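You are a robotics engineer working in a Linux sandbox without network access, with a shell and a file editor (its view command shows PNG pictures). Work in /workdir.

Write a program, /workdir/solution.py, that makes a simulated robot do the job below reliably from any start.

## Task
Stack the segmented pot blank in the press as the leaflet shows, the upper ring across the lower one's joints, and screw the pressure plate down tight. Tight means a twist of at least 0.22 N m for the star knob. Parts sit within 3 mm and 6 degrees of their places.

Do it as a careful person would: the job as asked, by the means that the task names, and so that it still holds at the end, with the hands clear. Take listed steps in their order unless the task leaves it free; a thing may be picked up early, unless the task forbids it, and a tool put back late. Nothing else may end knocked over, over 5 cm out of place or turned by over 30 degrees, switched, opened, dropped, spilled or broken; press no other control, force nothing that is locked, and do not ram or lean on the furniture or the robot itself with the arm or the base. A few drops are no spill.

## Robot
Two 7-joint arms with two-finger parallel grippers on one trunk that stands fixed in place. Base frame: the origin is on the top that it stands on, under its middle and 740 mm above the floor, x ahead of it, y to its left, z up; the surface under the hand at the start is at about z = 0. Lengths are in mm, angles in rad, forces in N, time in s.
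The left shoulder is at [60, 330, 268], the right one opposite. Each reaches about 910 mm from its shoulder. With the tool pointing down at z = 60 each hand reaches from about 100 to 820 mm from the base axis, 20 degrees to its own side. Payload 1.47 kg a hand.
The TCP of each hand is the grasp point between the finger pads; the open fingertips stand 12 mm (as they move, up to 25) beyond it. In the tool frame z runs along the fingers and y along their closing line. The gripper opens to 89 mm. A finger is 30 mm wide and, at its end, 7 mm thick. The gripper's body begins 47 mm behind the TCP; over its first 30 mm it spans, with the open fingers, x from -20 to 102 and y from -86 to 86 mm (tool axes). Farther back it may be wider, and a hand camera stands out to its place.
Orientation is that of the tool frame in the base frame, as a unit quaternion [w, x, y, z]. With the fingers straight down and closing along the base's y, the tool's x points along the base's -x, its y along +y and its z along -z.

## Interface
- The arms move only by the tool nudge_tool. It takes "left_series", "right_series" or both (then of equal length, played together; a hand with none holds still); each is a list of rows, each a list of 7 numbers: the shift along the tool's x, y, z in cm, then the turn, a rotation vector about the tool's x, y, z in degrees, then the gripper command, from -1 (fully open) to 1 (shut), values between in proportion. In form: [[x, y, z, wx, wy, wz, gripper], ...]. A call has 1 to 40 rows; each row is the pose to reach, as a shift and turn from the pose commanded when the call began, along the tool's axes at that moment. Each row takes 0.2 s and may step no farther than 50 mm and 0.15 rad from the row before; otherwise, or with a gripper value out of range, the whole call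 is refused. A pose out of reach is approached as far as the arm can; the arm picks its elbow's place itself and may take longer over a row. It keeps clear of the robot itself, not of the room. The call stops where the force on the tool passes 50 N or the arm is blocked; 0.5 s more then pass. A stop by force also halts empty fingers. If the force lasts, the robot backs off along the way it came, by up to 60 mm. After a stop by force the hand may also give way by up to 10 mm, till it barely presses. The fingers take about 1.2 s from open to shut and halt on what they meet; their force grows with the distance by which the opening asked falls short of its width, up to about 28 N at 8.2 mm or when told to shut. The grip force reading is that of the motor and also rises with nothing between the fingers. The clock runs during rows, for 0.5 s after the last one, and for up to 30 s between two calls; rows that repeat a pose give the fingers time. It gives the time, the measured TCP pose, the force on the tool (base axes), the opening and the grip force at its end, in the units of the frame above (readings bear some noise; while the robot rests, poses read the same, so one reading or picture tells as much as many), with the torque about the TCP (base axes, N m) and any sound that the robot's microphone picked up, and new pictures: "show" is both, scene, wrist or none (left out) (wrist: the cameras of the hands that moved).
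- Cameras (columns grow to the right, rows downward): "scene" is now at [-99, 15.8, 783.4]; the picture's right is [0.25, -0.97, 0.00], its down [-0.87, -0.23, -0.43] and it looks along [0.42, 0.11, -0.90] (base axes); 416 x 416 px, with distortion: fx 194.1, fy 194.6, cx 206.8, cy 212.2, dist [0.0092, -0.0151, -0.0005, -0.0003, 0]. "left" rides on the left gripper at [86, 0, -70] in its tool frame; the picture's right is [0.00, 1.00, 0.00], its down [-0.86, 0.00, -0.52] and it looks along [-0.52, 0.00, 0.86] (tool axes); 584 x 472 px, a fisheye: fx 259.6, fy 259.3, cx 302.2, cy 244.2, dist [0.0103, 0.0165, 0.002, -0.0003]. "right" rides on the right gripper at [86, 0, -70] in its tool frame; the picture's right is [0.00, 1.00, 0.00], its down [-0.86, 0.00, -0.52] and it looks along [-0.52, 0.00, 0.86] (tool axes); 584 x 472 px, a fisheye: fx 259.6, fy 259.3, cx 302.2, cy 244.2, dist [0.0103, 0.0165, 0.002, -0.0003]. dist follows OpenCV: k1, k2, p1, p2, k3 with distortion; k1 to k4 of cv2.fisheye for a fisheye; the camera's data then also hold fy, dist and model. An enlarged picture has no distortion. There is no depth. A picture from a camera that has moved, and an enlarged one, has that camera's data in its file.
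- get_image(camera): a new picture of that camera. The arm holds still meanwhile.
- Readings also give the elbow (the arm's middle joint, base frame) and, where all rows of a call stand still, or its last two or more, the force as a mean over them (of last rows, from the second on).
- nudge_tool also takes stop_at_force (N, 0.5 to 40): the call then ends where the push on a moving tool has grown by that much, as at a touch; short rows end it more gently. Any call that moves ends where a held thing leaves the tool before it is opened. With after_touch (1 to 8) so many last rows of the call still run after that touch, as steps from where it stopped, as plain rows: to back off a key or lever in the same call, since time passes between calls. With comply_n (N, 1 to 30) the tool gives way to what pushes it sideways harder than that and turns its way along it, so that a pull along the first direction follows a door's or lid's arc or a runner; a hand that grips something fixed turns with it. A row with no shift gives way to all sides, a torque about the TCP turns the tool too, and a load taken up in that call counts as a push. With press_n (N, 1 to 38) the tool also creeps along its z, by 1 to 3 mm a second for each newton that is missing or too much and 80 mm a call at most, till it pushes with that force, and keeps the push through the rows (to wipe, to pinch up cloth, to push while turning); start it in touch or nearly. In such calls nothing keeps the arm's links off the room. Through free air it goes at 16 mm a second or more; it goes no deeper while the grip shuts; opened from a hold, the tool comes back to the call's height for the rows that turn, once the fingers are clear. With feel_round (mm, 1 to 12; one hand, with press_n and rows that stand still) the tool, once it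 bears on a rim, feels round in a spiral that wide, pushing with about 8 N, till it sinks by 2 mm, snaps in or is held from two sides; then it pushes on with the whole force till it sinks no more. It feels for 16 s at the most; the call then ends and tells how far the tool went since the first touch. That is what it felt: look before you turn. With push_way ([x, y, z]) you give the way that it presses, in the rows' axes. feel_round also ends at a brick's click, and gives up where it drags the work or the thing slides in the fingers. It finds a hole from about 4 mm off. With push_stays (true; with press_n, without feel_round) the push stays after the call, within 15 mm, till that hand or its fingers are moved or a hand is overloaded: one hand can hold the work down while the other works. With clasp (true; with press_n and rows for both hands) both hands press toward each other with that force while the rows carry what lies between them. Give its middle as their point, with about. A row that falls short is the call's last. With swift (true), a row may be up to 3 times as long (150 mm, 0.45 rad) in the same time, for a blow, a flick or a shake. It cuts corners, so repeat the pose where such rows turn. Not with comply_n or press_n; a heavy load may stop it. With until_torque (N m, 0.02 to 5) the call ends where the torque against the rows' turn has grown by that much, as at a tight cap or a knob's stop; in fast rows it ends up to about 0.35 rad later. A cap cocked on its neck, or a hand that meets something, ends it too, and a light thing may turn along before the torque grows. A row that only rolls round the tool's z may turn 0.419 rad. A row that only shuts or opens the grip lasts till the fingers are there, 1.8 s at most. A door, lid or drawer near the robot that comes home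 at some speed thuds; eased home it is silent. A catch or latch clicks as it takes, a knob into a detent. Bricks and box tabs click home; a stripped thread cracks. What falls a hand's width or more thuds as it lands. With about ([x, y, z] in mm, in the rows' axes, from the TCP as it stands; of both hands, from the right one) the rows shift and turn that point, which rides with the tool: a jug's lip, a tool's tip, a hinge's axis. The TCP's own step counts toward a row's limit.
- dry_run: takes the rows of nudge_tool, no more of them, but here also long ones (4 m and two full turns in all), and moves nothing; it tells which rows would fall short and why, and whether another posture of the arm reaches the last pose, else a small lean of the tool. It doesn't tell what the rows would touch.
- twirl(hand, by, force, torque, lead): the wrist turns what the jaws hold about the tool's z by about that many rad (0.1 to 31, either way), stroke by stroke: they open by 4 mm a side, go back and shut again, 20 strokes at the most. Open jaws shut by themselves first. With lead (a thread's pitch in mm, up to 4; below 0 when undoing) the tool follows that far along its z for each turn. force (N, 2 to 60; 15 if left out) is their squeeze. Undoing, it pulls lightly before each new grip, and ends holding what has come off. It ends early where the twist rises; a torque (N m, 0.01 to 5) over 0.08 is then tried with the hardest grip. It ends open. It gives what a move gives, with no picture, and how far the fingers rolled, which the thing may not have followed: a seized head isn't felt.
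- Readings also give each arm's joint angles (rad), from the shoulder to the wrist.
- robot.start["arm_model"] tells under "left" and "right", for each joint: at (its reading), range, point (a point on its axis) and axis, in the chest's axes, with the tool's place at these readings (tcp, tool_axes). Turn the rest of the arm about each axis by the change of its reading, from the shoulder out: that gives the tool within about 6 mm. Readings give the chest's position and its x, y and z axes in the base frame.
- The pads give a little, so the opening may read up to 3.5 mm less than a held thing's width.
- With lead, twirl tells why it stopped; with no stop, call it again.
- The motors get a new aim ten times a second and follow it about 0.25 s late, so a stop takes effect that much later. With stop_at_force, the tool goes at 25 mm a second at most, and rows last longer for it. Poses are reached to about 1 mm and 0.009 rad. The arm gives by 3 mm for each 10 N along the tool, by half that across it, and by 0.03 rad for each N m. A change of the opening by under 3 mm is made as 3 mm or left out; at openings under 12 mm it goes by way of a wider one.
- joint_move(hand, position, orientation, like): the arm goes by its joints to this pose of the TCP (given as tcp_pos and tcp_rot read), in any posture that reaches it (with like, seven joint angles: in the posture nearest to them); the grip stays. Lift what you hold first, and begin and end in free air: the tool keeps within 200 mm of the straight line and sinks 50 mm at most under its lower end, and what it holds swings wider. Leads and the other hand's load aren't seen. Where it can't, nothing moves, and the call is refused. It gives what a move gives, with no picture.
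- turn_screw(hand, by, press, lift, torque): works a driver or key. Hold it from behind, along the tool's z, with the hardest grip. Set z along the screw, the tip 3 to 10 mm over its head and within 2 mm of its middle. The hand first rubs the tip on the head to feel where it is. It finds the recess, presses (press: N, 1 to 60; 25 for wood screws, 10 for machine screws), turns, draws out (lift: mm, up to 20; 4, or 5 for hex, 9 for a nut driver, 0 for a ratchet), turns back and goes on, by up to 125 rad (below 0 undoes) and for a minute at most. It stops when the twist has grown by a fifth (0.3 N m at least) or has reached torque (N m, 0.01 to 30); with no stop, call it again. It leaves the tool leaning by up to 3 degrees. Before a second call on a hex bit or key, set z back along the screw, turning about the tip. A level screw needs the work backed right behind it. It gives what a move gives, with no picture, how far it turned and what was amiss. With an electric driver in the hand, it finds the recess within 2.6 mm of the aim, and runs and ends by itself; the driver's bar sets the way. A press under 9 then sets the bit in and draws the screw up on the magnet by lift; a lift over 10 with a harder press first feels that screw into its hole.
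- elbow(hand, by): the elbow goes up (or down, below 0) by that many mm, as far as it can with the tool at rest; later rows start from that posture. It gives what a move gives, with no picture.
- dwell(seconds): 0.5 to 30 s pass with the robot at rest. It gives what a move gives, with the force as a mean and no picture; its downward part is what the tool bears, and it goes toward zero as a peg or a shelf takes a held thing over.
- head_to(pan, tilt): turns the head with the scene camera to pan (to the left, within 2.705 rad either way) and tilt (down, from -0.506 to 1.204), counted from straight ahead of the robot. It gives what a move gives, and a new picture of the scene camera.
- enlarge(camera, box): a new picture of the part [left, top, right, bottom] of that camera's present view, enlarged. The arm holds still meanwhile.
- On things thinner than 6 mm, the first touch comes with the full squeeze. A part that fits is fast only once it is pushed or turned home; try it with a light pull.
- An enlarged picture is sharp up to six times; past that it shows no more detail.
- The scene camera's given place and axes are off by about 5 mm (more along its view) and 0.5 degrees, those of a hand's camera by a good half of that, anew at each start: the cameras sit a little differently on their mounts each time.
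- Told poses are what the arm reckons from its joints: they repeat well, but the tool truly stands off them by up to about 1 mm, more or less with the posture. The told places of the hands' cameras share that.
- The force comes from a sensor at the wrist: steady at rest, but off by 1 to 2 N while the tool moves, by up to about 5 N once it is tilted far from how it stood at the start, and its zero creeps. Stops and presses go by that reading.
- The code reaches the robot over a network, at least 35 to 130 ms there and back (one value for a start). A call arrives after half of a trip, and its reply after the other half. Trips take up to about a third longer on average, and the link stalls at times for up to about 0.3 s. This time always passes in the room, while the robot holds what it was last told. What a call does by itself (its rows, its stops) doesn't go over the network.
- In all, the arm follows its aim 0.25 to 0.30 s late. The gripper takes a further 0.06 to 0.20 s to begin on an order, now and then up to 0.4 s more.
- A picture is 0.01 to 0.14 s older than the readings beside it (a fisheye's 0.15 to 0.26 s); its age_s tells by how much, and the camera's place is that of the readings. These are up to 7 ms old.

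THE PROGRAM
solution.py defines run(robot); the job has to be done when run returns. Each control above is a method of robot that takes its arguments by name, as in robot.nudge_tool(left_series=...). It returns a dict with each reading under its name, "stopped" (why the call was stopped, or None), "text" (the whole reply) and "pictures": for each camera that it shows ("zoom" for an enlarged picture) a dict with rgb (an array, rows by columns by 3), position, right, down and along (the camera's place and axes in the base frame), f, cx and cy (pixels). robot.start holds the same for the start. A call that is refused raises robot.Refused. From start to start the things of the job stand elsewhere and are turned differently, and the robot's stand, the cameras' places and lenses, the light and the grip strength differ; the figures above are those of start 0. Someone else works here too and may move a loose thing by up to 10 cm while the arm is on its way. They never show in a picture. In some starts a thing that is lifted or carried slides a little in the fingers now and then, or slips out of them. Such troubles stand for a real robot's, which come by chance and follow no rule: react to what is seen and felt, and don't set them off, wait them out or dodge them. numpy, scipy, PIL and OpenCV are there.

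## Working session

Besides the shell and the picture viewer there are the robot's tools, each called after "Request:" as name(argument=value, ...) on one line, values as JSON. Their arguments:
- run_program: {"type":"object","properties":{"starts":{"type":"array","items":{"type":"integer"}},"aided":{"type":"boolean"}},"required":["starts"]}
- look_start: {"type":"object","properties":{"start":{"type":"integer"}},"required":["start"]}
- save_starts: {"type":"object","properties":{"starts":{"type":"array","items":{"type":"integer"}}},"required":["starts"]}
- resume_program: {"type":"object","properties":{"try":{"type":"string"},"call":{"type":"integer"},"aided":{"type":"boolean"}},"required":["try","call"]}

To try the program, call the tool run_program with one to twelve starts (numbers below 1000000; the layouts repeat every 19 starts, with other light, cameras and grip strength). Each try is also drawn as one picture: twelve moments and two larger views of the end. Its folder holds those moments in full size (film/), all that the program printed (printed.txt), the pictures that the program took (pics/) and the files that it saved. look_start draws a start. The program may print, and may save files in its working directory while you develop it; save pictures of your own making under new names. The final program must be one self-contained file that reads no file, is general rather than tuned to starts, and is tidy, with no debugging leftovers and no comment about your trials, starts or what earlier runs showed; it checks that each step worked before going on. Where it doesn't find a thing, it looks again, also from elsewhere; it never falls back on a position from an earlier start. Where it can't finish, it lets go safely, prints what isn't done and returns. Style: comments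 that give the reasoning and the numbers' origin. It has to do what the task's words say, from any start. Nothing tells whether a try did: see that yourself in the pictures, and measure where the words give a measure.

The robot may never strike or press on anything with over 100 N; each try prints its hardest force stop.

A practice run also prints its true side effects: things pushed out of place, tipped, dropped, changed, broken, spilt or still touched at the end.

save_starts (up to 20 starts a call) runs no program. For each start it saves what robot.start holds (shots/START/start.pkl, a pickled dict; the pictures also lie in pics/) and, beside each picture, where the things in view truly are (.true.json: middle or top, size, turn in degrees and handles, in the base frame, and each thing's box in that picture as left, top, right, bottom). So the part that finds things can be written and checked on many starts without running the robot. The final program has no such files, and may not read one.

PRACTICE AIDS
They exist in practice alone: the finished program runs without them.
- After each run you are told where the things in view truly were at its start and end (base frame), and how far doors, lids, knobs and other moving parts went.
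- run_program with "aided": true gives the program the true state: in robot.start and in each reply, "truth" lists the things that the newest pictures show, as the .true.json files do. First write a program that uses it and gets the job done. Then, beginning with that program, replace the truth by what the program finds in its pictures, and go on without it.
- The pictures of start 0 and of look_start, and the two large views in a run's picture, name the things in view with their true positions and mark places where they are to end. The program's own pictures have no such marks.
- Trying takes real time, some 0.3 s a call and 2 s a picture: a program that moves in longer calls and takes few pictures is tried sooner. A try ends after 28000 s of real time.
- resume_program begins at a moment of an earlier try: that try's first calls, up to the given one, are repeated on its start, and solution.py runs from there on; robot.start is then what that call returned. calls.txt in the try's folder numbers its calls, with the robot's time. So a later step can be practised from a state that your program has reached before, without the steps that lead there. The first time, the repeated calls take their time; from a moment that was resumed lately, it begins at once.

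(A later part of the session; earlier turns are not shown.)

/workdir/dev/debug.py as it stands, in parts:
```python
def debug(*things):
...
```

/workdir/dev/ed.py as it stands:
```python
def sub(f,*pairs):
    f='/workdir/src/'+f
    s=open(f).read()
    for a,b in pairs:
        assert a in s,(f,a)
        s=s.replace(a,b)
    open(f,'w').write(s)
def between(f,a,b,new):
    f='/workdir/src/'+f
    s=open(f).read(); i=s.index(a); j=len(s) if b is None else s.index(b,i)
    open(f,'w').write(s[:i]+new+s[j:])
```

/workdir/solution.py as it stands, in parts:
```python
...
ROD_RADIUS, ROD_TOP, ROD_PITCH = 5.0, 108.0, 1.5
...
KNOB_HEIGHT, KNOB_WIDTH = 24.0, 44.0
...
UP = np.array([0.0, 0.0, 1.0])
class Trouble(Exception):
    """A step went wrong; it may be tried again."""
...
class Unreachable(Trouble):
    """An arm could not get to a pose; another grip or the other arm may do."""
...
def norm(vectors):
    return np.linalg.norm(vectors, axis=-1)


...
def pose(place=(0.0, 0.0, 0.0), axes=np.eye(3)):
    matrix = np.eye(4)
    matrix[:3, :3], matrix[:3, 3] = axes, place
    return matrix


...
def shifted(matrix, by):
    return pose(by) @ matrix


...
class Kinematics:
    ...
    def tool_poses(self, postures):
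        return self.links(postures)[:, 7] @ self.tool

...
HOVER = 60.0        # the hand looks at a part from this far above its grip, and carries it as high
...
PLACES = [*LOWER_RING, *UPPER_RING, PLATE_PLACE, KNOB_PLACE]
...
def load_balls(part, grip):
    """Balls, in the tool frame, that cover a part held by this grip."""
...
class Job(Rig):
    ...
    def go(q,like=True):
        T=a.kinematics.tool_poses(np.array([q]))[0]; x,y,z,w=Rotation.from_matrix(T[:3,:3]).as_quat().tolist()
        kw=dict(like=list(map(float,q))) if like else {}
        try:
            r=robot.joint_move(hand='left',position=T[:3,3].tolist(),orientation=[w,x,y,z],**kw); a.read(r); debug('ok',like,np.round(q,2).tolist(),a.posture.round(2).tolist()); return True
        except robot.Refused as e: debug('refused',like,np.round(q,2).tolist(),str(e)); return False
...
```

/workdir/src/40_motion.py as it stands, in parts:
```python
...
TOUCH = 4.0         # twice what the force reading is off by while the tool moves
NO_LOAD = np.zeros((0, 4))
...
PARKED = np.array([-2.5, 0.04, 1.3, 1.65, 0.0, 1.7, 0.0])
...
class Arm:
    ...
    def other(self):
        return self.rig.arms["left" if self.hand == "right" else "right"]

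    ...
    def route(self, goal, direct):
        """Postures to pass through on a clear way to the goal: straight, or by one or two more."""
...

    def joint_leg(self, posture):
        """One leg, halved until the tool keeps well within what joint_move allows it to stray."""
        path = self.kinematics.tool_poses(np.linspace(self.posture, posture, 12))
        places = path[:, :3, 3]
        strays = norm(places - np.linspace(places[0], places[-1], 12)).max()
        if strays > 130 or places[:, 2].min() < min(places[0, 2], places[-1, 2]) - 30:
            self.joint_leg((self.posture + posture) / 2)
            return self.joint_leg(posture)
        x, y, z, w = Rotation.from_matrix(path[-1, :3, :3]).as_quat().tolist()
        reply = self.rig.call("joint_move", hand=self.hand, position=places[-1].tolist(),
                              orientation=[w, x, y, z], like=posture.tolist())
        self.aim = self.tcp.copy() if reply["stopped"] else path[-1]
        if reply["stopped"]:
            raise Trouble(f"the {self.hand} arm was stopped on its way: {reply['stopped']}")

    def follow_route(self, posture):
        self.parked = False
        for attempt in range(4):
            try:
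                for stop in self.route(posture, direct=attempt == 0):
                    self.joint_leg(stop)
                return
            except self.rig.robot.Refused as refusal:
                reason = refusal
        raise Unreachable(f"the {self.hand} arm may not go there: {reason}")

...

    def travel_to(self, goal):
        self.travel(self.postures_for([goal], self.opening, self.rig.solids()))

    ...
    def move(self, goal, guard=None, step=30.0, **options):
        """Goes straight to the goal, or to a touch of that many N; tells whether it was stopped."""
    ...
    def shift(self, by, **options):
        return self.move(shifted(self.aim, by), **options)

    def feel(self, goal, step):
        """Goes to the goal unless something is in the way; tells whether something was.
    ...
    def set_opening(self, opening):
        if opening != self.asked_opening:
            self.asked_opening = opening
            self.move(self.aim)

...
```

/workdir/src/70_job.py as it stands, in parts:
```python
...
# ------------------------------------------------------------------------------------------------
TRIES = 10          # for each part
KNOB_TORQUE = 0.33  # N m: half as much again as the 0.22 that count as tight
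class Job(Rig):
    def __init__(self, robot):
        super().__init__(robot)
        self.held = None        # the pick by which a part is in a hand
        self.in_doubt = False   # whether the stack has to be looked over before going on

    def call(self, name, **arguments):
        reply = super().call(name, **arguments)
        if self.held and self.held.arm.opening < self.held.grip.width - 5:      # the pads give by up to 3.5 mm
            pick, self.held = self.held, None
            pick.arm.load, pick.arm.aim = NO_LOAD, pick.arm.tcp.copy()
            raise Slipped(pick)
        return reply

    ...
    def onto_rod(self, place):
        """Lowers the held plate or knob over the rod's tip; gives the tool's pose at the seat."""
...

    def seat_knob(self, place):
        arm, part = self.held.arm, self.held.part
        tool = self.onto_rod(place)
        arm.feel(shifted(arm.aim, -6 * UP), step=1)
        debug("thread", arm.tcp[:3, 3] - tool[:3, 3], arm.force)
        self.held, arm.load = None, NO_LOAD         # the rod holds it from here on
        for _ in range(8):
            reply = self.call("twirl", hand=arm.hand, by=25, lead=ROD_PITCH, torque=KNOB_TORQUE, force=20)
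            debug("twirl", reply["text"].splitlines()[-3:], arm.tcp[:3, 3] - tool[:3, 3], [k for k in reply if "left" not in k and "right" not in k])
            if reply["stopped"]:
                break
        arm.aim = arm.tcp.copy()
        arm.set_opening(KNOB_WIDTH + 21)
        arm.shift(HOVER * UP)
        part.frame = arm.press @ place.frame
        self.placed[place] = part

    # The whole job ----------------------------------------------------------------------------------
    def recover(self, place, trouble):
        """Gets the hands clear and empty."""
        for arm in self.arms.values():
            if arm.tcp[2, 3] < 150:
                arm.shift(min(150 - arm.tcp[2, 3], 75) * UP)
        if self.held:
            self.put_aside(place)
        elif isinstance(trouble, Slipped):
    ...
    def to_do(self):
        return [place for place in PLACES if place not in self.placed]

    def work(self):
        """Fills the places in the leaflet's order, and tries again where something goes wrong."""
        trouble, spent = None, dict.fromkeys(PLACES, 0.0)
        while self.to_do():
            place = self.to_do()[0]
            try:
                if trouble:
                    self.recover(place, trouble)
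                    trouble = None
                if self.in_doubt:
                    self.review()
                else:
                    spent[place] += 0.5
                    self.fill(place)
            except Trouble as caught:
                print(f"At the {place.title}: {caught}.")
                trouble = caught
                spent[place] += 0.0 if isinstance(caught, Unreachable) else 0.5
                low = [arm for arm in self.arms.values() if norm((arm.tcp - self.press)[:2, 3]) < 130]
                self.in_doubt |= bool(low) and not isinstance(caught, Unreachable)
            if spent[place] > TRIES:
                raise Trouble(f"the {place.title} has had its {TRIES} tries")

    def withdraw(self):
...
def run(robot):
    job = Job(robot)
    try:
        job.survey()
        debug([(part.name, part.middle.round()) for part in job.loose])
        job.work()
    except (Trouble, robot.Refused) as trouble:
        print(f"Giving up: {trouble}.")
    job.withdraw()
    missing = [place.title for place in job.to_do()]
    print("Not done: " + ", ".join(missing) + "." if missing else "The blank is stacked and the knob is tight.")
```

```bash
cd /workdir && cat src/20_vision.py
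```

```text
# ------------------------------------------------------------------------------------------------
# Seeing
# ------------------------------------------------------------------------------------------------
# A colour is told by three logs of ratios to the green bench's, which takes out the camera's cast
# and the light: red over green, blue over green, and green alone. Shade moves the last one most,
# so it counts less.
COLOURS = {"walnut": (0.41, -0.04, -0.2), "maple": (0.32, -0.16, 0.7), "padauk": (0.87, -0.06, -0.25),
           "plate": (0.38, -0.26, 0.4), "knob": (0.19, 0.1, -0.4)}
COLOUR_WEIGHTS = np.array([1.0, 1.0, 0.3])
LEVEL_SPREADS = (5, 5, 1e-3, 1e-5, 1e-5, 0.1)       # for fit_edges: a thing that lies flat at a known height
SEARCH_STEPS = np.array([1.2, 1.2, 1.2, 0.035, 0.035, 0.035])
FIELD_OF_VIEW = 1.0         # the fisheye's picture fades out this far off its axis


def project(lens, frame, points):
    """Pixels of points for a camera at this frame, by the lens data that come with a picture."""
    local = (np.asarray(points, float) - frame[:3, 3]) @ frame[:3, :3]
    flat = local[..., :2]
    if lens.get("model") == "fisheye":
        off_axis = norm(flat) + 1e-9
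        angle = np.arctan2(off_axis, local[..., 2])
        flat = flat * (angle * np.polyval([*lens["dist"][::-1], 1], angle ** 2) / off_axis)[..., None]
    else:
        flat = flat / np.maximum(local[..., 2:], 1.0)
    return flat * [lens["f"], lens.get("fy", lens["f"])] + [lens["cx"], lens["cy"]]


def hand_solids(tcp, opening):
    """What of the hand stands in its camera's view, with 1.5 mm to spare."""
    tip = tip_length(opening) + 1.5
    inner = opening / 2 - 1.5
    finger = Prism(np.array([[inner, -60], [inner + 35, -60], [inner + 10, tip], [inner, tip]]), -16.5, 16.5, SIDEWAYS)
    body = Prism(rectangle(-20, 36, -70, 70), -130, -45)
    return [solid.moved(tcp) for solid in (finger, finger.moved(level_pose(0, 0, 0, np.pi)), body)]


class View:
    """A picture from a hand's camera, with where that camera truly was."""

    def __init__(self, picture, mount, hand):
        axes = Rotation.from_matrix(np.c_[picture["right"], picture["down"], picture["along"]]).as_matrix()
        self.lens, self.told, self.mount, self.hand = picture, pose(picture["position"], axes), mount, hand
        self.smooth = cv2.GaussianBlur(picture["rgb"].astype(np.float32), (0, 0), 1.0)
        self.roots = np.sqrt(self.smooth)       # has about the same grain in the dark as in the light

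    @property
    def frame(self):
        return self.told @ self.mount

    @property
    def eye(self):
        return self.frame[:3, 3]

    def pixels(self, points):
        return project(self.lens, self.frame, points)

    def sample(self, image, points):
        pixels = self.pixels(points).astype(np.float32)
        flat = pixels.reshape(len(pixels), -1, 2)
        values = cv2.remap(image, flat[..., 0], flat[..., 1], cv2.INTER_LINEAR, borderMode=cv2.BORDER_REPLICATE)
        return values.reshape(pixels.shape[:-1] + image.shape[2:])

    def point_at(self, pixel, z):
        """Where the line of sight through a fisheye's pixel meets that height."""
        lens = self.lens
        flat = (pixel - [lens["cx"], lens["cy"]]) / [lens["f"], lens["fy"]]
        angle = norm(flat)
        for _ in range(4):
            angle = norm(flat) / np.polyval([*lens["dist"][::-1], 1], min(angle, 1.5) ** 2)
        ray = self.frame[:3, :3] @ np.r_[unit(flat) * np.sin(angle), np.cos(angle)]
        return self.eye + ray * (z - self.eye[2]) / min(ray[2], -1e-3)

    def shows(self, points, solids=()):
        pixels, size = self.pixels(points), self.smooth.shape[1::-1]
        shown = ((pixels > 3) & (pixels < np.subtract(size, 4))).all(1)
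        shown &= unit(points - self.eye) @ self.frame[:3, 2] > np.cos(FIELD_OF_VIEW)
        for solid in [*self.hand, *solids]:
            shown &= ~solid.hides(self.eye, points, BEVEL + 0.1)
        return shown

    @cached_property
    def colours(self):
        """The picture as ratios to the bench, which is the least red of all that is lit."""
        red, green, blue = np.moveaxis(np.log(self.smooth + 4), 2, 0)
        logs = np.dstack([red - green, blue - green, green])
        lit = logs[green > np.log(30)]
        return logs - np.median(lit[lit[:, 0] < np.percentile(lit[:, 0], 6) + 0.1], axis=0)

    def cover(self, solids, margin):
        """A mask of the pixels that the solids take up, widened by that many pixels."""
        mask = np.zeros(self.smooth.shape[:2], np.uint8)
        for solid in solids:
            corners = solid.corners()
            between = np.linspace(corners, np.roll(corners, 1, axis=0), 8).reshape(-1, 3)   # lines bend in a fisheye
            if (unit(between - self.eye) @ self.frame[:3, 2]).min() > -0.3:
                hull = cv2.convexHull(np.round(self.pixels(between)).astype(np.int32))
                cv2.fillConvexPoly(mask, hull, 1)
                cv2.polylines(mask, [hull], True, 1, 2 * margin + 1)
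        return mask > 0

    def edges_in_sight(self, shape, frame, solids):
        return shape.edges[self.shows(apply(frame, shape.edges[:, :3]), [*shape.at(frame), *solids])]

    def contrasts(self, edges, frames):
        """For each of many frames of a shape, the step in colour across each of these edges."""
        turned = np.swapaxes(frames[:, :3, :3], 1, 2)
        points = edges[:, :3] @ turned + frames[:, None, :3, 3]
        sights = points - self.eye
        half = unit(np.cross(sights, edges[:, 3:] @ turned)) * norm(sights)[..., None] / self.lens["f"]
        return norm(self.sample(self.roots, points + half) - self.sample(self.roots, points - half))

    def edge_planes(self, points, directions, reach):
        """Looks for an edge within reach across each point; gives its plane of sight and contrast."""
        across = unit(np.cross(points - self.eye, directions))
        pixel = norm(points - self.eye) / self.lens["f"]            # in mm, at each point
        reach = np.maximum(reach, 2 * pixel)
        steps = np.linspace(-1, 1, 2 * int(np.clip((reach / pixel).max() * 1.5, 4, 30)) + 1)
        offsets = reach[:, None] * steps
        line = points[:, None] + offsets[..., None] * across[:, None]
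        half = (across * pixel[:, None])[:, None]
        jumps = sum(self.sample(self.roots, place + half) - self.sample(self.roots, place - half)
                    for place in (line + 0.8 * i * directions[:, None] for i in (-1, 0, 1))) / 3
        jumps = norm(jumps)
        best = np.clip((jumps * np.exp(-0.5 * steps ** 2)).argmax(1), 1, len(steps) - 2)
        rows = np.arange(len(points))
        before, peak, after = (jumps[rows, best + i] for i in (-1, 0, 1))
        between = np.clip(0.5 * (before - after) / np.minimum(before - 2 * peak + after, -1e-6), -1, 1)
        found = points + (offsets[rows, best] + between * reach * (steps[1] - steps[0]))[:, None] * across
        return unit(np.cross(found - self.eye, directions)), np.where(peak >= np.maximum(before, after), peak, 0.0)


def fit_edges(views, shape, guess, spreads, reaches, solids=(), mount_spreads=(1e-6,) * 6):
    """Moves a shape until its edges lie on those in the pictures.

    The spreads tell how far the guess may be off, along and about its own axes; with those of the
    mount, the camera's seat on the hand is fitted too. The edges are looked for within each of the
    reaches in turn. Gives the frame, and the share of the edges in sight that were found in place.
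    """
    frame, moved, share = guess, np.zeros(12), 0.0
    stiffness = np.diag(1 / np.r_[spreads, mount_spreads] ** 2)
    for reach in reaches:
        sights, in_sight = [], 0
        for view in views:
            edges = view.edges_in_sight(shape, frame, solids)
            in_sight += len(edges)
            if len(edges):
                normals, contrast = view.edge_planes(apply(frame, edges[:, :3]), edges[:, 3:] @ frame[:3, :3].T, reach)
                clear = contrast > 0.2          # a few times the grain
                sights.append((view, edges[clear, :3], normals[clear] @ view.frame[:3, :3]))
        if sum(len(points) for _, points, _ in sights) < 12:
            return frame, 0.0
        for _ in range(5):
            errors, rates = [], []
            for view, points, normals in sights:
                to_camera = inverse(view.frame) @ frame
                seen, own_normals = apply(to_camera, points), normals @ to_camera[:3, :3]
                errors.append((seen * normals).sum(1))
                rates.append(np.c_[own_normals, np.cross(points, own_normals), -normals, np.cross(normals, seen)])
            errors, rates = np.concatenate(errors), np.vstack(rates)
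            # Wrong edges count less and less; neighbouring points err alike, hence the 1 mm each.
            weighed = rates.T / (1 + (errors / (0.3 * reach)) ** 2)
            step = -np.linalg.solve(weighed @ rates + stiffness, weighed @ errors + stiffness @ moved)
            moved += step
            frame = frame @ pose(step[:3], turn(step[3:6]))
            for view in views:
                view.mount = view.mount @ pose(step[6:9], turn(step[9:]))
        share = (np.abs(errors) < 0.8).sum() / in_sight
    return frame, share


def locate(views, shape, guess, spreads, solids=()):
    """Finds a shape within three spreads of a guess; gives its frame and how clearly it shows.

    Among other wood an edge is easily taken for its neighbour, so whole frames are compared, 1.2 mm
    apart at a segment's end. The clarity is how many times more contrast the best one's edges have
    than the usual one's: about 1.2 by chance, 2 for a thing among other wood, 3 on the bench.
    """
    counts = (3 * np.array(spreads) / SEARCH_STEPS).astype(int)
    moves = np.array(list(product(*(range(-count, count + 1) for count in counts)))) * SEARCH_STEPS
    frames = np.tile(np.eye(4), (len(moves), 1, 1))
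    frames[:, :3, :3], frames[:, :3, 3] = turn(moves[:, 3:]), moves[:, :3]
    frames = guess @ frames
    sights = [(view, view.edges_in_sight(shape, guess, solids)) for view in views]
    if sum(len(edges) for _, edges in sights) < 12:
        return guess, 0.0
    scores = np.sqrt(np.hstack([view.contrasts(edges, frames) for view, edges in sights if len(edges)])).mean(1)
    scores /= np.median(scores)
    best = np.argmax(scores - 0.03 * ((moves / spreads) ** 2).sum(1))
    return fit_edges(views, shape, frames[best], np.minimum(spreads, SEARCH_STEPS), (2, 1.5), solids)[0], scores[best]


def blobs(mask):
    """The outlines, in pixels, of the mask's patches that are about convex."""
    mask = cv2.morphologyEx(mask.astype(np.uint8), cv2.MORPH_OPEN, np.ones((3, 3), np.uint8))
    for contour in cv2.findContours(mask, cv2.RETR_EXTERNAL, cv2.CHAIN_APPROX_SIMPLE)[0]:
        if cv2.contourArea(contour) > max(40, 0.7 * cv2.contourArea(cv2.convexHull(contour))):
            yield contour[:, 0].astype(float)


def match_outline(view, outline, shape, floor=0.0):
    """The frame at which a shape best makes that outline, and the misfit in mm.

    Two convex outlines are compared by how far they reach in each direction. A shift and an even
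    swelling, which blur makes, are taken out of the difference; the rest is the misfit.
    """
    ways = circle(1.0, 24)
    basis = np.c_[ways, np.ones(len(ways))]
    spans = (outline @ ways.T).max(0) + 0.5
    centre = np.linalg.lstsq(basis, spans, rcond=None)[0][:2]
    half_height = shape.solids[0].top / 2
    middle = view.point_at(centre, floor + half_height)
    pixel = norm(middle - view.eye) / view.lens["f"]
    corners = np.vstack([solid.corners() for solid in shape.solids if solid.top < ROD_TOP])
    frames = np.array([level_pose(*middle[:2], floor, yaw) @ rest
                       for rest in shape.rests for yaw in np.arange(0, shape.period, np.radians(3))])
    placed = np.einsum("njk,ck->ncj", frames[:, :3, :3], corners) + frames[:, None, :3, 3]
    differences = spans - (view.pixels(placed) @ ways.T).max(1)
    fits = differences @ np.linalg.pinv(basis).T
    fits[:, 2] = np.clip(fits[:, 2], -0.5, 1.5)
    misfits = np.sqrt(((differences - fits @ basis.T) ** 2).mean(1)) * pixel
    misfits *= np.where(frames[:, 2, 2] > 0.9, 1.0, 1.3)        # lying flat is much the likeliest
    best = misfits.argmin()
    return shifted(frames[best], view.point_at(centre + fits[best, :2], middle[2]) - middle), misfits[best]


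def is_wood(colours):
    red, blue, _ = np.moveaxis(colours, -1, 0)
    return (red > 0.2) & (blue < 0.4 * red - 0.08)      # warm: white and grey things have more blue


def colour_name(colour, names):
    return min(names, key=lambda name: norm((colour - COLOURS[name]) * COLOUR_WEIGHTS))


def top_colour(view, part, solids=()):
    """The colour where the middle of a part's upper face should be; None if that is out of sight."""
    x, y = np.meshgrid(np.linspace(-16, 16, 9), (-5, 0, 5))
    points = part.middle + np.outer(x, part.frame[:3, 0]) + np.outer(y, np.cross(UP, part.frame[:3, 0]))
    points[:, 2] += part.shape.solids[-1].top / 2
    points = points[view.shows(points, solids)]
    return np.median(view.sample(view.colours, points), axis=0) if len(points) > 8 else None


def find_parts(view, hidden):
    """The loose parts that a whole fisheye picture shows on the bench, outside the hidden solids."""
    red, blue, green = np.moveaxis(view.colours, 2, 0)
    free = ~view.cover(hidden, 1)
    wood, bright = is_wood(view.colours), green > 0.2
    grey = red + blue + 0.25 * np.clip(-green, 0, 0.6) > 0.2
    # Parts that touch make one patch, so each colour is tried by itself as well. Glare bleaches
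    # maple and lightens the knob, so wider masks follow the narrow ones.
    tries = [(wood, PLATE), (wood & bright, PLATE), (wood, SEGMENT), (wood & (red > 0.6), SEGMENT),
             (wood & (red < 0.6) & ~bright, SEGMENT), (wood & bright, SEGMENT), (red > 0.15, SEGMENT),
             (grey & ~wood & (green < -0.05), KNOB), (grey & ~wood & (green < 0.4), KNOB)]
    parts = []
    for mask, shape in tries:
        for outline in blobs(mask & free):
            frame, misfit = match_outline(view, outline, shape)
            pixel = norm(frame[:3, 3] - view.eye) / view.lens["f"]
            corners = shape.solids[0].moved(frame).corners()
            if misfit > 1.3 + 0.7 * pixel or pixel > 3 or view.shows(corners).mean() < 0.75:
                continue
            name = "plate" if shape is PLATE else "knob"
            if shape is SEGMENT:
                colour = top_colour(view, Part(WOODS[0], frame))
                name = None if colour is None or colour[1] > 0.05 else colour_name(colour, WOODS)     # not white
            part = Part(name, frame, misfit + pixel)
            if name and not any(part.overlaps(other) for other in parts):
                parts.append(part)
    return parts


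def find_pattern(views, region, z, is_thing, regions, yaws):
    """Where on a level plane a thing meets the bench as a pattern says, and how well (up to 1).

    The pattern is a function of x and y in the thing's frame that gives the region that has to
    show the thing and the region that has to show the bench.
    """
    cell = 3.0
    xs, ys = np.arange(*region[:2], cell), np.arange(*region[2:], cell)
    points = np.dstack([*np.meshgrid(xs, ys), np.full((len(ys), len(xs)), z)])
    votes = np.zeros(points.shape[:2])
    for view in views:
        colours = view.sample(view.colours, points)
        near = unit(view.eye - points)[..., 2] > 0.5        # flat sights are coarse and often blocked
        votes += (1.0 * is_thing(colours) - (np.abs(colours[..., 0]) < 0.1)) * near * view.shows(
            points.reshape(-1, 3)).reshape(votes.shape)
    x, y = np.meshgrid(np.arange(-45, 46) * cell, np.arange(-85, 86) * cell)
    found = []
    for yaw in np.radians(yaws):
        thing, bench = regions(x * np.cos(yaw) + y * np.sin(yaw), y * np.cos(yaw) - x * np.sin(yaw))
        kernel = (1.0 * thing - bench) / (thing.sum() + bench.sum())
        scores = cv2.filter2D(np.clip(votes, -1, 1), -1, kernel, borderType=cv2.BORDER_CONSTANT)
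        found.append((level_pose(*points.reshape(-1, 3)[scores.argmax(), :2], 0, yaw), scores.max()))
    return max(found, key=lambda entry: entry[1])


def find_press(views):
    """The press's frame: the board by its outline, then its quarter turn by the labels' colours."""
    def rim(x, y):
        out = np.maximum(np.abs(x), np.abs(y)) - BOARD_HALF
        return (out < 0) & (out > -15), (out > 0) & (out < 15)

    frame, score = find_pattern(views, (50, 700, -750, 750), BOARD_TOP, is_wood, rim, np.arange(-45, 45, 3))
    if score < 0.4:
        return None
    corners = PRESS.solids[0].moved(frame).corners()
    view = max(views, key=lambda view: view.shows(corners).mean() - norm(view.eye - frame[:3, 3]) / 1000)
    frame = fit_edges([view], PRESS, frame, LEVEL_SPREADS, (8, 5))[0]
    spots = np.array([[apply(level_pose(0, 0, BOARD_TOP, i * np.pi / 3), (RING_RADIUS + x, y, 0))
                       for x in (-4, 4) for y in (-12, -4, 4, 12)] for i in range(6)])
    turns = [frame @ level_pose(0, 0, 0, quarter * np.pi / 2) for quarter in range(4)]
    misfits = [norm((np.median(view.sample(view.colours, apply(turned, spots)), axis=1)
                     - [COLOURS[wood] for wood in WOODS * 2]) * COLOUR_WEIGHTS).mean() for turned in turns]
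    return turns[np.argmin(misfits)] if min(misfits) < 0.25 else None


def find_leaflet(views, press):
    """The leaflet's frame, by the line behind the press where the green bench turns into paper."""
    def is_paper(colours):
        return (colours > (0.1, -0.04, 0.0)).all(-1)

    def foot(x, y):
        margin = (x > 0) & (x < 8)          # the blank strip under the drawings
        beside = np.abs(y) - LEAFLET_HALF
        return margin & (beside < 0), (x < 0) & (x > -8) & (beside < 0) | margin & (beside > 0) & (beside < 40)

    x, y = press[:2, 3]
    frame, score = find_pattern(views, (x + 90, x + 340, y - 450, y + 450), 0, is_paper, foot, np.arange(-10, 11))
    return frame if score > 0.5 else None
```

```bash
cd /workdir && python dev/t_ref2.py; grep -h REFUSED runs/*/debug.txt | wc -l; grep -c REFUSED runs/*/debug.txt; cat dev/build.sh dev/replay.py
```

```text
1 [184. 351.  96.] [317. 395. 125.] [435. 360. 193.] box 66 tip 43 dev 21 tot 46 maxdq 0.97
1 [435. 360. 193.] [490. 335. 227.] [540. 273. 245.] box -17 tip 16 dev 8 tot 21 maxdq 1.13
1 [540. 273. 245.] [538. 198. 227.] [517. 123. 227.] box -39 tip 24 dev 12 tot 35 maxdq 0.64
1 [540. 273. 245.] [571. 241. 294.] [591. 205. 342.] box -20 tip 21 dev 10 tot 29 maxdq 0.48
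1 [540. 273. 245.] [574. 206. 309.] [589. 134. 373.] box -19 tip 41 dev 20 tot 58 maxdq 0.55
1 [540. 273. 245.] [563. 329. 209.] [575. 391. 172.] box -17 tip 13 dev 6 tot 13 maxdq 0.33
0 [540. 273. 245.] [580. 211. 315.] [588. 135. 370.] box -18 tip 40 dev 20 tot 57 maxdq 0.98
0 [540. 273. 245.] [576. 332. 223.] [576. 394. 175.] box -17 tip 13 dev 6 tot 13 maxdq 1.04
0 [184. 351.  96.] [403. 351. 153.] [495. 174. 232.] box 1 tip 49 dev 23 tot 70 maxdq 1.41
0 [435. 360. 193.] [496. 272. 256.] [496. 177. 285.] box -5 tip 9 dev 3 tot 36 maxdq 0.94
0 [435. 360. 193.] [514. 201. 311.] [468.  87. 348.] box -3 tip 14 dev 13 tot 53 maxdq 1.26
0 [435. 360. 193.] [499. 310. 190.] [419. 351.  93.] box 10 tip 44 dev 22 tot 44 maxdq 1.85
0 [435. 360. 193.] [503. 290. 221.] [420. 351. 145.] box -3 tip 44 dev 24 tot 44 maxdq 1.85
0 [435. 360. 193.] [510. 265. 287.] [475. 202. 322.] box 1 tip 15 dev 7 tot 54 maxdq 1.09
0 [435. 360. 193.] [499. 445. 279.] [528. 503. 351.] box 63 tip 32 dev 16 tot 33 maxdq 1.37
0 [435. 360. 193.] [510. 318. 282.] [499. 308. 288.] box 12 tip 13 dev 13 tot 16 maxdq 1.33
0 [435. 360. 193.] [455. 313. 174.] [415. 260. 153.] box 34 tip 74 dev 38 tot 79 maxdq 1.48
0 [435. 360. 193.] [543. 294. 305.] [565. 252. 354.] box 13 tip 14 dev 8 tot 40 maxdq 1.02
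0 [435. 360. 193.] [465. 286. 166.] [413. 219. 138.] box 21 tip 95 dev 60 tot 129 maxdq 2.49
0 [541. 272. 247.] [530. 266. 177.] [419. 351.  93.] box -35 tip 51 dev 24 tot 55 maxdq 1.30
0 [541. 272. 247.] [531. 252. 206.] [420. 351. 145.] box -45 tip 51 dev 26 tot 55 maxdq 1.30
0 [541. 272. 247.] [560. 237. 277.] [528. 264. 272.] box -26 tip 19 dev 10 tot 26 maxdq 0.95
0 [541. 272. 247.] [589. 211. 314.] [575. 251. 342.] box -26 tip 20 dev 13 tot 24 maxdq 1.04
0 [541. 272. 247.] [577. 260. 299.] [575. 286. 334.] box -18 tip 44 dev 23 tot 48 maxdq 1.25
0 [541. 272. 247.] [534. 166. 258.] [482. 111. 239.] box -34 tip 29 dev 15 tot 69 maxdq 0.80
0 [541. 272. 247.] [515. 323. 173.] [459. 362. 101.] box -18 tip 42 dev 21 tot 56 maxdq 0.89
0 [541. 272. 247.] [544. 206. 215.] [485. 216. 159.] box -51 tip 35 dev 17 tot 50 maxdq 0.97
0 [541. 272. 247.] [576. 332. 224.] [576. 394. 175.] box -18 tip 13 dev 6 tot 13 maxdq 1.06
0 [541. 272. 247.] [618. 327. 314.] [665. 419. 378.] box -18 tip 9 dev 5 tot 11 maxdq 0.61
0 [541. 272. 247.] [559. 169. 252.] [516. 217. 221.] box -45 tip 39 dev 19 tot 48 maxdq 1.31
0 [541. 272. 247.] [619. 343. 320.] [635. 472. 362.] box -18 tip 14 dev 8 tot 14 maxdq 1.18
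----
1 [435. 360. 193.] [-0.01 -0.    1.  ] [-0.37 -0.22  0.9 ] [-0.55 -0.42  0.72] tip 43 tot 46
1 [540. 273. 245.] [-0.55 -0.42  0.72] [-0.54 -0.51  0.67] [-0.44 -0.65  0.63] tip 16 tot 21
1 [517. 123. 227.] [-0.44 -0.65  0.63] [-0.23 -0.68  0.7 ] [-0.02 -0.71  0.7 ] tip 24 tot 35
1 [591. 205. 342.] [-0.44 -0.65  0.63] [-0.59 -0.61  0.54] [-0.73 -0.52  0.45] tip 21 tot 29
1 [589. 134. 373.] [-0.44 -0.65  0.63] [-0.71 -0.49  0.51] [-0.9  -0.19  0.38] tip 41 tot 58
1 [575. 391. 172.] [-0.44 -0.65  0.63] [-0.46 -0.55  0.69] [-0.47 -0.46  0.75] tip 13 tot 13
0 [588. 135. 370.] [-0.44 -0.65  0.63] [-0.72 -0.49  0.49] [-0.9  -0.19  0.39] tip 40 tot 57
0 [576. 394. 175.] [-0.44 -0.65  0.63] [-0.48 -0.58  0.66] [-0.47 -0.47  0.75] tip 13 tot 13
1 [461. 282. 177.] [-0.44 -0.7   0.57] [-0.1  -0.72  0.69] [ 0.21 -0.57  0.8 ] tip 41 tot 57
1 [589. 199. 337.] [-0.44 -0.7   0.57] [-0.62 -0.6   0.5 ] [-0.77 -0.45  0.45] tip 25 tot 34
1 [589. 171. 349.] [-0.44 -0.7   0.57] [-0.68 -0.56  0.48] [-0.84 -0.33  0.42] tip 33 tot 46
0 [584. 141. 357.] [-0.44 -0.7   0.57] [-0.73 -0.51  0.46] [-0.89 -0.19  0.41] tip 41 tot 57
0 [569.  98. 360.] [-0.44 -0.7   0.57] [-0.79 -0.42  0.44] [-0.92  0.03  0.4 ] tip 53 tot 74
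0 [563. 268. 283.] [-0.44 -0.7   0.57] [ 0.16 -0.81  0.57] [ 0.67 -0.49  0.57] tip 68 tot 86
0 [563. 268. 283.] [-0.44 -0.7   0.57] [-0.8  -0.21  0.57] [-0.73  0.39  0.57] tip 68 tot 86
1 [ 324. -103.  283.] [-0.44 -0.7   0.57] [-0.44 -0.7   0.57] [-0.44 -0.7   0.57] tip 0 tot 52
1 [541. 359. 369.] [-0.44 -0.7   0.57] [-0.56 -0.7   0.44] [-0.65 -0.7   0.28] tip 21 tot 29
0 [466.  81. 203.] [-0.44 -0.7   0.57] [-0.15 -0.7   0.7 ] [ 0.17 -0.69  0.7 ] tip 36 tot 52
0 [ 296. -149.  370.] [-0.44 -0.7   0.57] [-0.21 -0.79  0.58] [-0.05 -0.86  0.51] tip 25 tot 77
43
runs/012_start1/debug.txt:0
runs/013_start1/debug.txt:0
runs/013_start4/debug.txt:0
runs/013_start6/debug.txt:0
runs/014_start4/debug.txt:0
runs/015_start1/debug.txt:43
runs/016_start1/debug.txt:0
runs/017_start1/debug.txt:0
#!/bin/bash
# build.sh [extra files appended]
cd /workdir
python - "$@" <<'PY'
import sys,glob
parts=[open(f).read().strip('\n') for f in sorted(glob.glob('src/[0-9]*.py'))]
text='\n\n\n'.join(parts)+'\n'
open('dev/sol.py','w').write(text)
text+=''.join('\n\n'+open(f).read() for f in sys.argv[1:])
compile(text,'solution.py','exec')
open('solution.py','w').write(text)
PY
"""Matches debug lines of a run with its pictures."""
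import sys,re; sys.path.insert(0,'/workdir/dev')
from t_detect import *
def frame_of(s):
    v=[float(x) for x in s.replace('|',' ').split()]; return pose(v[:3],turn(np.radians(v[3:])))
def pictures(run):
    calls=[l.split() for l in open(run+'/calls.txt')]
    times=[float(c[1]) for c in calls if c[3] in('get_image','enlarge')]
    files=sorted(f for f in glob.glob(run+'/pics/*.png') if not os.path.basename(f).startswith('000_'))
    assert len(times)==len(files),(len(times),len(files))
    return list(zip(times,files))
def mounts(run):
    return {m[1]:(frame_of(m[2]),frame_of(m[3])) for m in re.finditer(r'calibrated (\w+) \d \((.*?)\) [\d.]+ \((.*?)\)',open(run+'/debug.txt').read())}
def events(run,key):
    P=pictures(run); last=None
    for l in open(run+'/debug.txt'):
        if ' pick ' in l: last=l
        if key in l:
            t=int(l.split()[0]); tt,f=min(P,key=lambda p:abs(p[0]-t-0.5))
            yield l.strip(),f,last
def draw(view,shape,frame,col=(0,255,0),solids=(),scale=3,img=None):
    if img is None: img=cv2.resize(view.lens['rgb'][...,::-1],None,fx=scale,fy=scale,interpolation=cv2.INTER_CUBIC)
    pts=apply(frame,shape.edges[:,:3]); pts=pts[view.shows(pts,[*shape.at(frame),*solids])]
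    for p in (view.pixels(pts)+0.5)*scale-0.5: cv2.circle(img,tuple(np.round(p).astype(int).tolist()),1,col,-1)
    return img
def crop(img,view,pt,r,scale=3):
    c=(view.pixels(pt)*scale).astype(int); img=cv2.copyMakeBorder(img,r,r,r,r,cv2.BORDER_CONSTANT); return img[c[1]:c[1]+2*r,c[0]:c[0]+2*r]
```

```bash
cd /workdir && cut -c1-420 runs/014_start4/debug.txt | tail -22; echo; grep -v REFUSED runs/015_start1/debug.txt | cut -c1-330 | tail -40; cat runs/014_start4/printed.txt | tail; ls runs/014_start4 runs/014_start4/film
```

```text
right_gripper_width: 51.9
right_finger_force: 0.0
righ [-0.1 -0.2 2.8]
1057 STOP twirl the twist at the wrist rose to the torque asked for 0 <[350.3 90.1 130.9] [0.0 0.7 0.2]>
1057 t: 1057.5
left_tcp_pos: [350.3, 90.1, 130.9]
left_tcp_rot: [0.0, 0.969, -0.247, -0.005]
left_ft_force: [0.0, 0.7, 0.2]
left_mean force: [0.05, 0.8, 0.19]
left_wrist_torque: [-0.08, -0.01, 0.01]
left_gripper_width: 64.9
left_finger_force: 0.0
left_joint angles: [0.361, -0.168, 0.326, 2.513, 0.08, 0.796, 0.129]
left_elbow: [54.0, 313.9, 565.0]
right_tcp_pos: [210.9, -726.5, 349.0]
right_tcp_rot: [-0.079, 0.822, -0.558, -0.079]
right_ft_force: [-0.1, -0.1, -0.2]
right_mean force: [-0.1, -0.05, -0.04]
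right_wrist_torque: [0.02, -0.03, 0.02]
right_gripper_width: 51.9
right_finger_force: 0.1
right_j [0.1 -0.3 2.8]

0 FILL star knob
641 PRINT At the star knob: the left arm may not go there: it found no way there; nothing moved.
641 FILL star knob
644 pick knob left <2.09 0.00 0.00 None> 61.00 7.13 (182.1 350.1 0.0 | -0.0 0.0 54.1) 3.24
650 gripped 43.70 [0.0 -0.0 2.6] [0.0 0.2 0.4]
653 PRINT At the star knob: the left arm may not go there: it found no way there; nothing moved.
653 PRINT At the star knob: the left arm may not go there: it found no way there; nothing moved.
653 PRINT At the star knob: the left arm may not go there: it found no way there; nothing moved.
653 PRINT At the star knob: the left arm may not go there: it found no way there; nothing moved.
658 PRINT At the star knob: the left arm may not go there: it found no way there; nothing moved.
658 PRINT At the star knob: the left arm may not go there: it found no way there; nothing moved.
658 PRINT At the star knob: the left arm may not go there: it found no way there; nothing moved.
658 PRINT At the star knob: the left arm may not go there: it found no way there; nothing moved.
658 PRINT At the star knob: the left arm may not go there: it found no way there; nothing moved.
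671 STOP nudge_tool stopped in row 5 (left hand): F 9 <[510.3 350.4 39.9] [0.0 0.1 0.0]>
672 STOP nudge_tool stopped in row 3 (left hand): F 6 <[510.5 349.9 39.9] [-0.4 0.0 0.4]>
672 put aside (510.0 349.9 -0.0 | 0.0 0.0 -71.9) [0.5 0.0 6.0]
677 FILL star knob
681 pick knob left <0.00 0.00 0.00 None> 61.00 0.00 (513.1 353.9 0.0 | -0.0 0.0 47.8) 3.30
688 gripped 43.70 [0.0 0.5 0.2] [0.2 0.3 0.1]
694 line up star knob slid (-0.0 0.1 -0.6 | -0.1 0.2 -0.0) 2.13
694     press (0.5 0.4 0.0 | 0.0 -0.0 -0.0) 0.95
697 on rod [0.1 0.1 10.1] -3.92 [0.1 0.0 -0.1]
698 STOP nudge_tool stopped in row 3 (left hand): F 6 <[349.9 39.9 137.0] [-0.1 0.1 0.3]>
699 STOP nudge_tool stopped in row 4 (left hand): F 5 <[349.9 39.9 137.0] [-0.1 -0.2 0.5]>
699 thread [-0.0 -0.3 8.5] [-0.1 -0.2 0.5]
766 twirl <head pan, tilt: [0.017, 1.126] fingers rolled: 18.326 strokes: 7> [-0.3 0.2 3.7] <stopped text t chest position chest axes head pan, tilt fingers rolled strokes pictures>
833 twirl <head pan, tilt: [0.017, 1.126] fingers rolled: 15.708 strokes: 6> [-0.5 0.1 0.5] <stopped text t chest position chest axes head pan, tilt fingers rolled strokes pictures>
869 STOP twirl the twist at the wrist rose to the torque asked for 0 <[350.5 40.2 128.1] [-0.3 0.2 0.5]>
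869 twirl <fingers rolled: 4.032 strokes: 4 stopped: the twist at the wrist rose to the torque asked for> [0.6 -0.0 -0.4] <stopped text t chest position chest axes head pan, tilt fingers rolled strokes pictures>
runs/014_start4:
calls.txt
debug.txt
film
film.png
pics
printed.txt
solution.py
state_0000.pkl

runs/014_start4/film:
00_0s.png
01_37s.png
02_73s.png
03_123s.png
04_172s.png
05_241s.png
06_334s.png
07_458s.png
08_599s.png
09_739s.png
10_864s.png
11_1060s.png
```

```bash
cd /workdir && cat dev/ed.py && cat > /tmp/e1.py <<'EOF'
import sys; sys.path.insert(0,'/workdir/dev')
from ed import *
between('src/40_motion.py','    def joint_leg(self, posture):','    def follow_route(self, posture):','''    def joint_leg(self, posture, halvings=4):
        """One leg, in halves if the tool would stray too far for joint_move or the leg is refused."""
        path = self.kinematics.tool_poses(np.linspace(self.posture, posture, 12))
        places = path[:, :3, 3]
        strays = norm(places - np.linspace(places[0], places[-1], 12)).max()
        sinks = min(places[0, 2], places[-1, 2]) - places[:, 2].min()
        if strays < 130 and sinks < 30 or not halvings:
            x, y, z, w = Rotation.from_matrix(path[-1, :3, :3]).as_quat().tolist()
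            try:
                reply = self.rig.call("joint_move", hand=self.hand, position=places[-1].tolist(),
                                      orientation=[w, x, y, z], like=posture.tolist())
            except self.rig.robot.Refused as refusal:
                if not halvings or np.abs(posture - self.posture).max() < 0.4:
                    raise Unreachable(f"the {self.hand} arm may not go there ({refusal})") from refusal
            else:
                self.aim = self.tcp.copy() if reply["stopped"] else path[-1]
                if reply["stopped"]:
                    raise Trouble(f"the {self.hand} arm was stopped on its way ({reply['stopped']})")
                return
        self.joint_leg((self.posture + posture) / 2, halvings - 1)
        self.joint_leg(posture, halvings - 1)

''')
between('src/40_motion.py','    def follow_route(self, posture):','    def travel_to(self, goal):','''    def follow_route(self, postures):
        """Goes to the first of these postures to which there is a way; each is tried twice."""
        self.parked = False
        for posture, direct in product(postures, (True, False)):
            try:
                for stop in self.route(posture, direct):
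                    self.joint_leg(stop)
                return
            except Unreachable as caught:
                trouble = caught
        raise trouble

    def park(self):
        if not self.parked:
            self.follow_route([PARKED, PARKED])
            self.parked = True

    def travel(self, options):
        """Goes to the plainest of some (cost, posture) that is near at hand, the other arm parked."""
        if not options:
            raise Unreachable(f"the {self.hand} arm cannot reach a pose")
        unlike = []
        for _, posture in sorted(options, key=lambda option: option[0] + 0.3 * norm(option[1] - self.posture)):
            if all(norm(posture - other) > 0.6 for other in unlike):
                unlike.append(posture)
        self.other.park()
        self.follow_route(unlike[:3])

''')
between('src/70_job.py','    def seat_knob(self, place):','    # The whole job','''    def screw_down(self, arm, seat):
        """Twirls the knob till the twist is there or the tool has gone 4 mm lower than it should."""
        for _ in range(6):
            left = arm.tcp[2, 3] - seat[2, 3] + 4
            if left < 0.5:
                break
            reply = self.call("twirl", hand=arm.hand, by=min(25, 2 * np.pi * left / ROD_PITCH), lead=ROD_PITCH,
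                              torque=KNOB_TORQUE, force=20)
            arm.aim, arm.asked_opening = arm.tcp.copy(), arm.opening
            debug("twirl", reply["fingers rolled"], reply["strokes"], arm.tcp[:3, 3] - seat[:3, 3], arm.opening, reply.get("sound"))
            if reply["stopped"]:
                return "torque" in reply["stopped"]
        return False

    def seat_knob(self, place):
        pick = self.held
        arm, part = pick.arm, pick.part
        tool = self.onto_rod(place)
        arm.feel(shifted(arm.aim, -6 * UP), step=1)         # the thread begins 5 mm down the bore
        debug("thread", arm.tcp[:3, 3] - tool[:3, 3], arm.force)
        self.held, arm.load = None, NO_LOAD                 # the rod holds it from here on
        part.frame = arm.press @ place.frame
        self.placed[place] = part
        for _ in range(3):
            twisted = self.screw_down(arm, tool)
            if twisted:
                break
            # The fingers went down without the knob: they take it afresh where they began.
            arm.set_opening(KNOB_WIDTH + 17)
            arm.move(pose(tool[:3, 3] + 4 * UP, arm.aim[:3, :3]), guard=TOUCH)
        # The knob has 9 mm of thread to go. A twist within the first half is a cocked knob's.
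        self.tight = twisted and arm.tcp[2, 3] < tool[2, 3] + 4.5
        if twisted and not self.tight:
            self.call("twirl", hand=arm.hand, by=-25, lead=-ROD_PITCH, force=20)
            arm.aim = arm.tcp.copy()
            if arm.opening < KNOB_WIDTH + 2:                # it ends holding what has come off
                del self.placed[place]
                self.held, arm.load, arm.asked_opening = pick, load_balls(part, pick.grip.frame), 0
                raise Trouble("the knob jammed on the thread")
        arm.set_opening(KNOB_WIDTH + 21)
        arm.shift(HOVER * UP)

''')
sub('src/70_job.py',
 ("TRIES = 10          # for each part","TRIES = 16          # steps that may be spent on one part; it takes one if all goes well"),
 ("        self.in_doubt = False   # whether the stack has to be looked over before going on\n","        self.in_doubt = False   # whether the stack has to be looked over before going on\n        self.tight = False\n"),
 ('''        trouble, spent = None, dict.fromkeys(PLACES, 0.0)
        while self.to_do():
            place = self.to_do()[0]
''','''        trouble, tries = None, dict.fromkeys(PLACES, 0)
        while self.to_do():
            place = self.to_do()[0]
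            tries[place] += 1
            if tries[place] > TRIES:
                raise Trouble(f"the {place.title} has had its {TRIES} tries")
'''),
 ("                    spent[place] += 0.5\n",""),
 ("                spent[place] += 0.0 if isinstance(caught, Unreachable) else 0.5\n",""),
 ('''            if spent[place] > TRIES:
                raise Trouble(f"the {place.title} has had its {TRIES} tries")
''',""),
 ('''    missing = [place.title for place in job.to_do()]
''','''    missing = [place.title for place in job.to_do()] + ["screwing the knob tight"] * (not job.tight)
'''))
EOF
python /tmp/e1.py && dev/build.sh dev/debug.py && grep -n "follow_route" solution.py
```

```text
def sub(f,*pairs):
    f='/workdir/src/'+f
    s=open(f).read()
    for a,b in pairs:
        assert a in s,(f,a)
        s=s.replace(a,b)
    open(f,'w').write(s)
def between(f,a,b,new):
    f='/workdir/src/'+f
    s=open(f).read(); i=s.index(a); j=len(s) if b is None else s.index(b,i)
    open(f,'w').write(s[:i]+new+s[j:])Traceback (most recent call last):
  File "/tmp/e1.py", line 3, in <module>
    between('src/40_motion.py','    def joint_leg(self, posture):','    def follow_route(self, posture):','''    def joint_leg(self, posture, halvings=4):
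    ~~~~~~~^^^^^^^^^^^^^^^^^^^^^^^^^^^^^^^^^^^^^^^^^^^^^^^^^^^^^^^^^^^^^^^^^^^^^^^^^^^^^^^^^^^^^^^^^^^^^^^^^^^^^^^^^^^^^^^^^^^^^^^^^^^^^^^^^^^^^^^^^^^^^^^
            """One leg, in halves if the tool would stray too far for joint_move or the leg is refused."""
            ^^^^^^^^^^^^^^^^^^^^^^^^^^^^^^^^^^^^^^^^^^^^^^^^^^^^^^^^^^^^^^^^^^^^^^^^^^^^^^^^^^^^^^^^^^^^^^
    ...<19 lines>...
    
    
    ''')
    ^^^^
  File "/workdir/dev/ed.py", line 10, in between
    s=open(f).read(); i=s.index(a); j=len(s) if b is None else s.index(b,i)
      ~~~~^^^
FileNotFoundError: [Errno 2] No such file or directory: '/workdir/src/src/40_motion.py'
```

```bash
cd /workdir && sed -i "s#'src/#'#g" /tmp/e1.py && python /tmp/e1.py && dev/build.sh dev/debug.py && grep -n "follow_route" solution.py
```

```text
866:    def follow_route(self, postures):
880:            self.follow_route([PARKED, PARKED])
892:        self.follow_route(unlike[:3])
```

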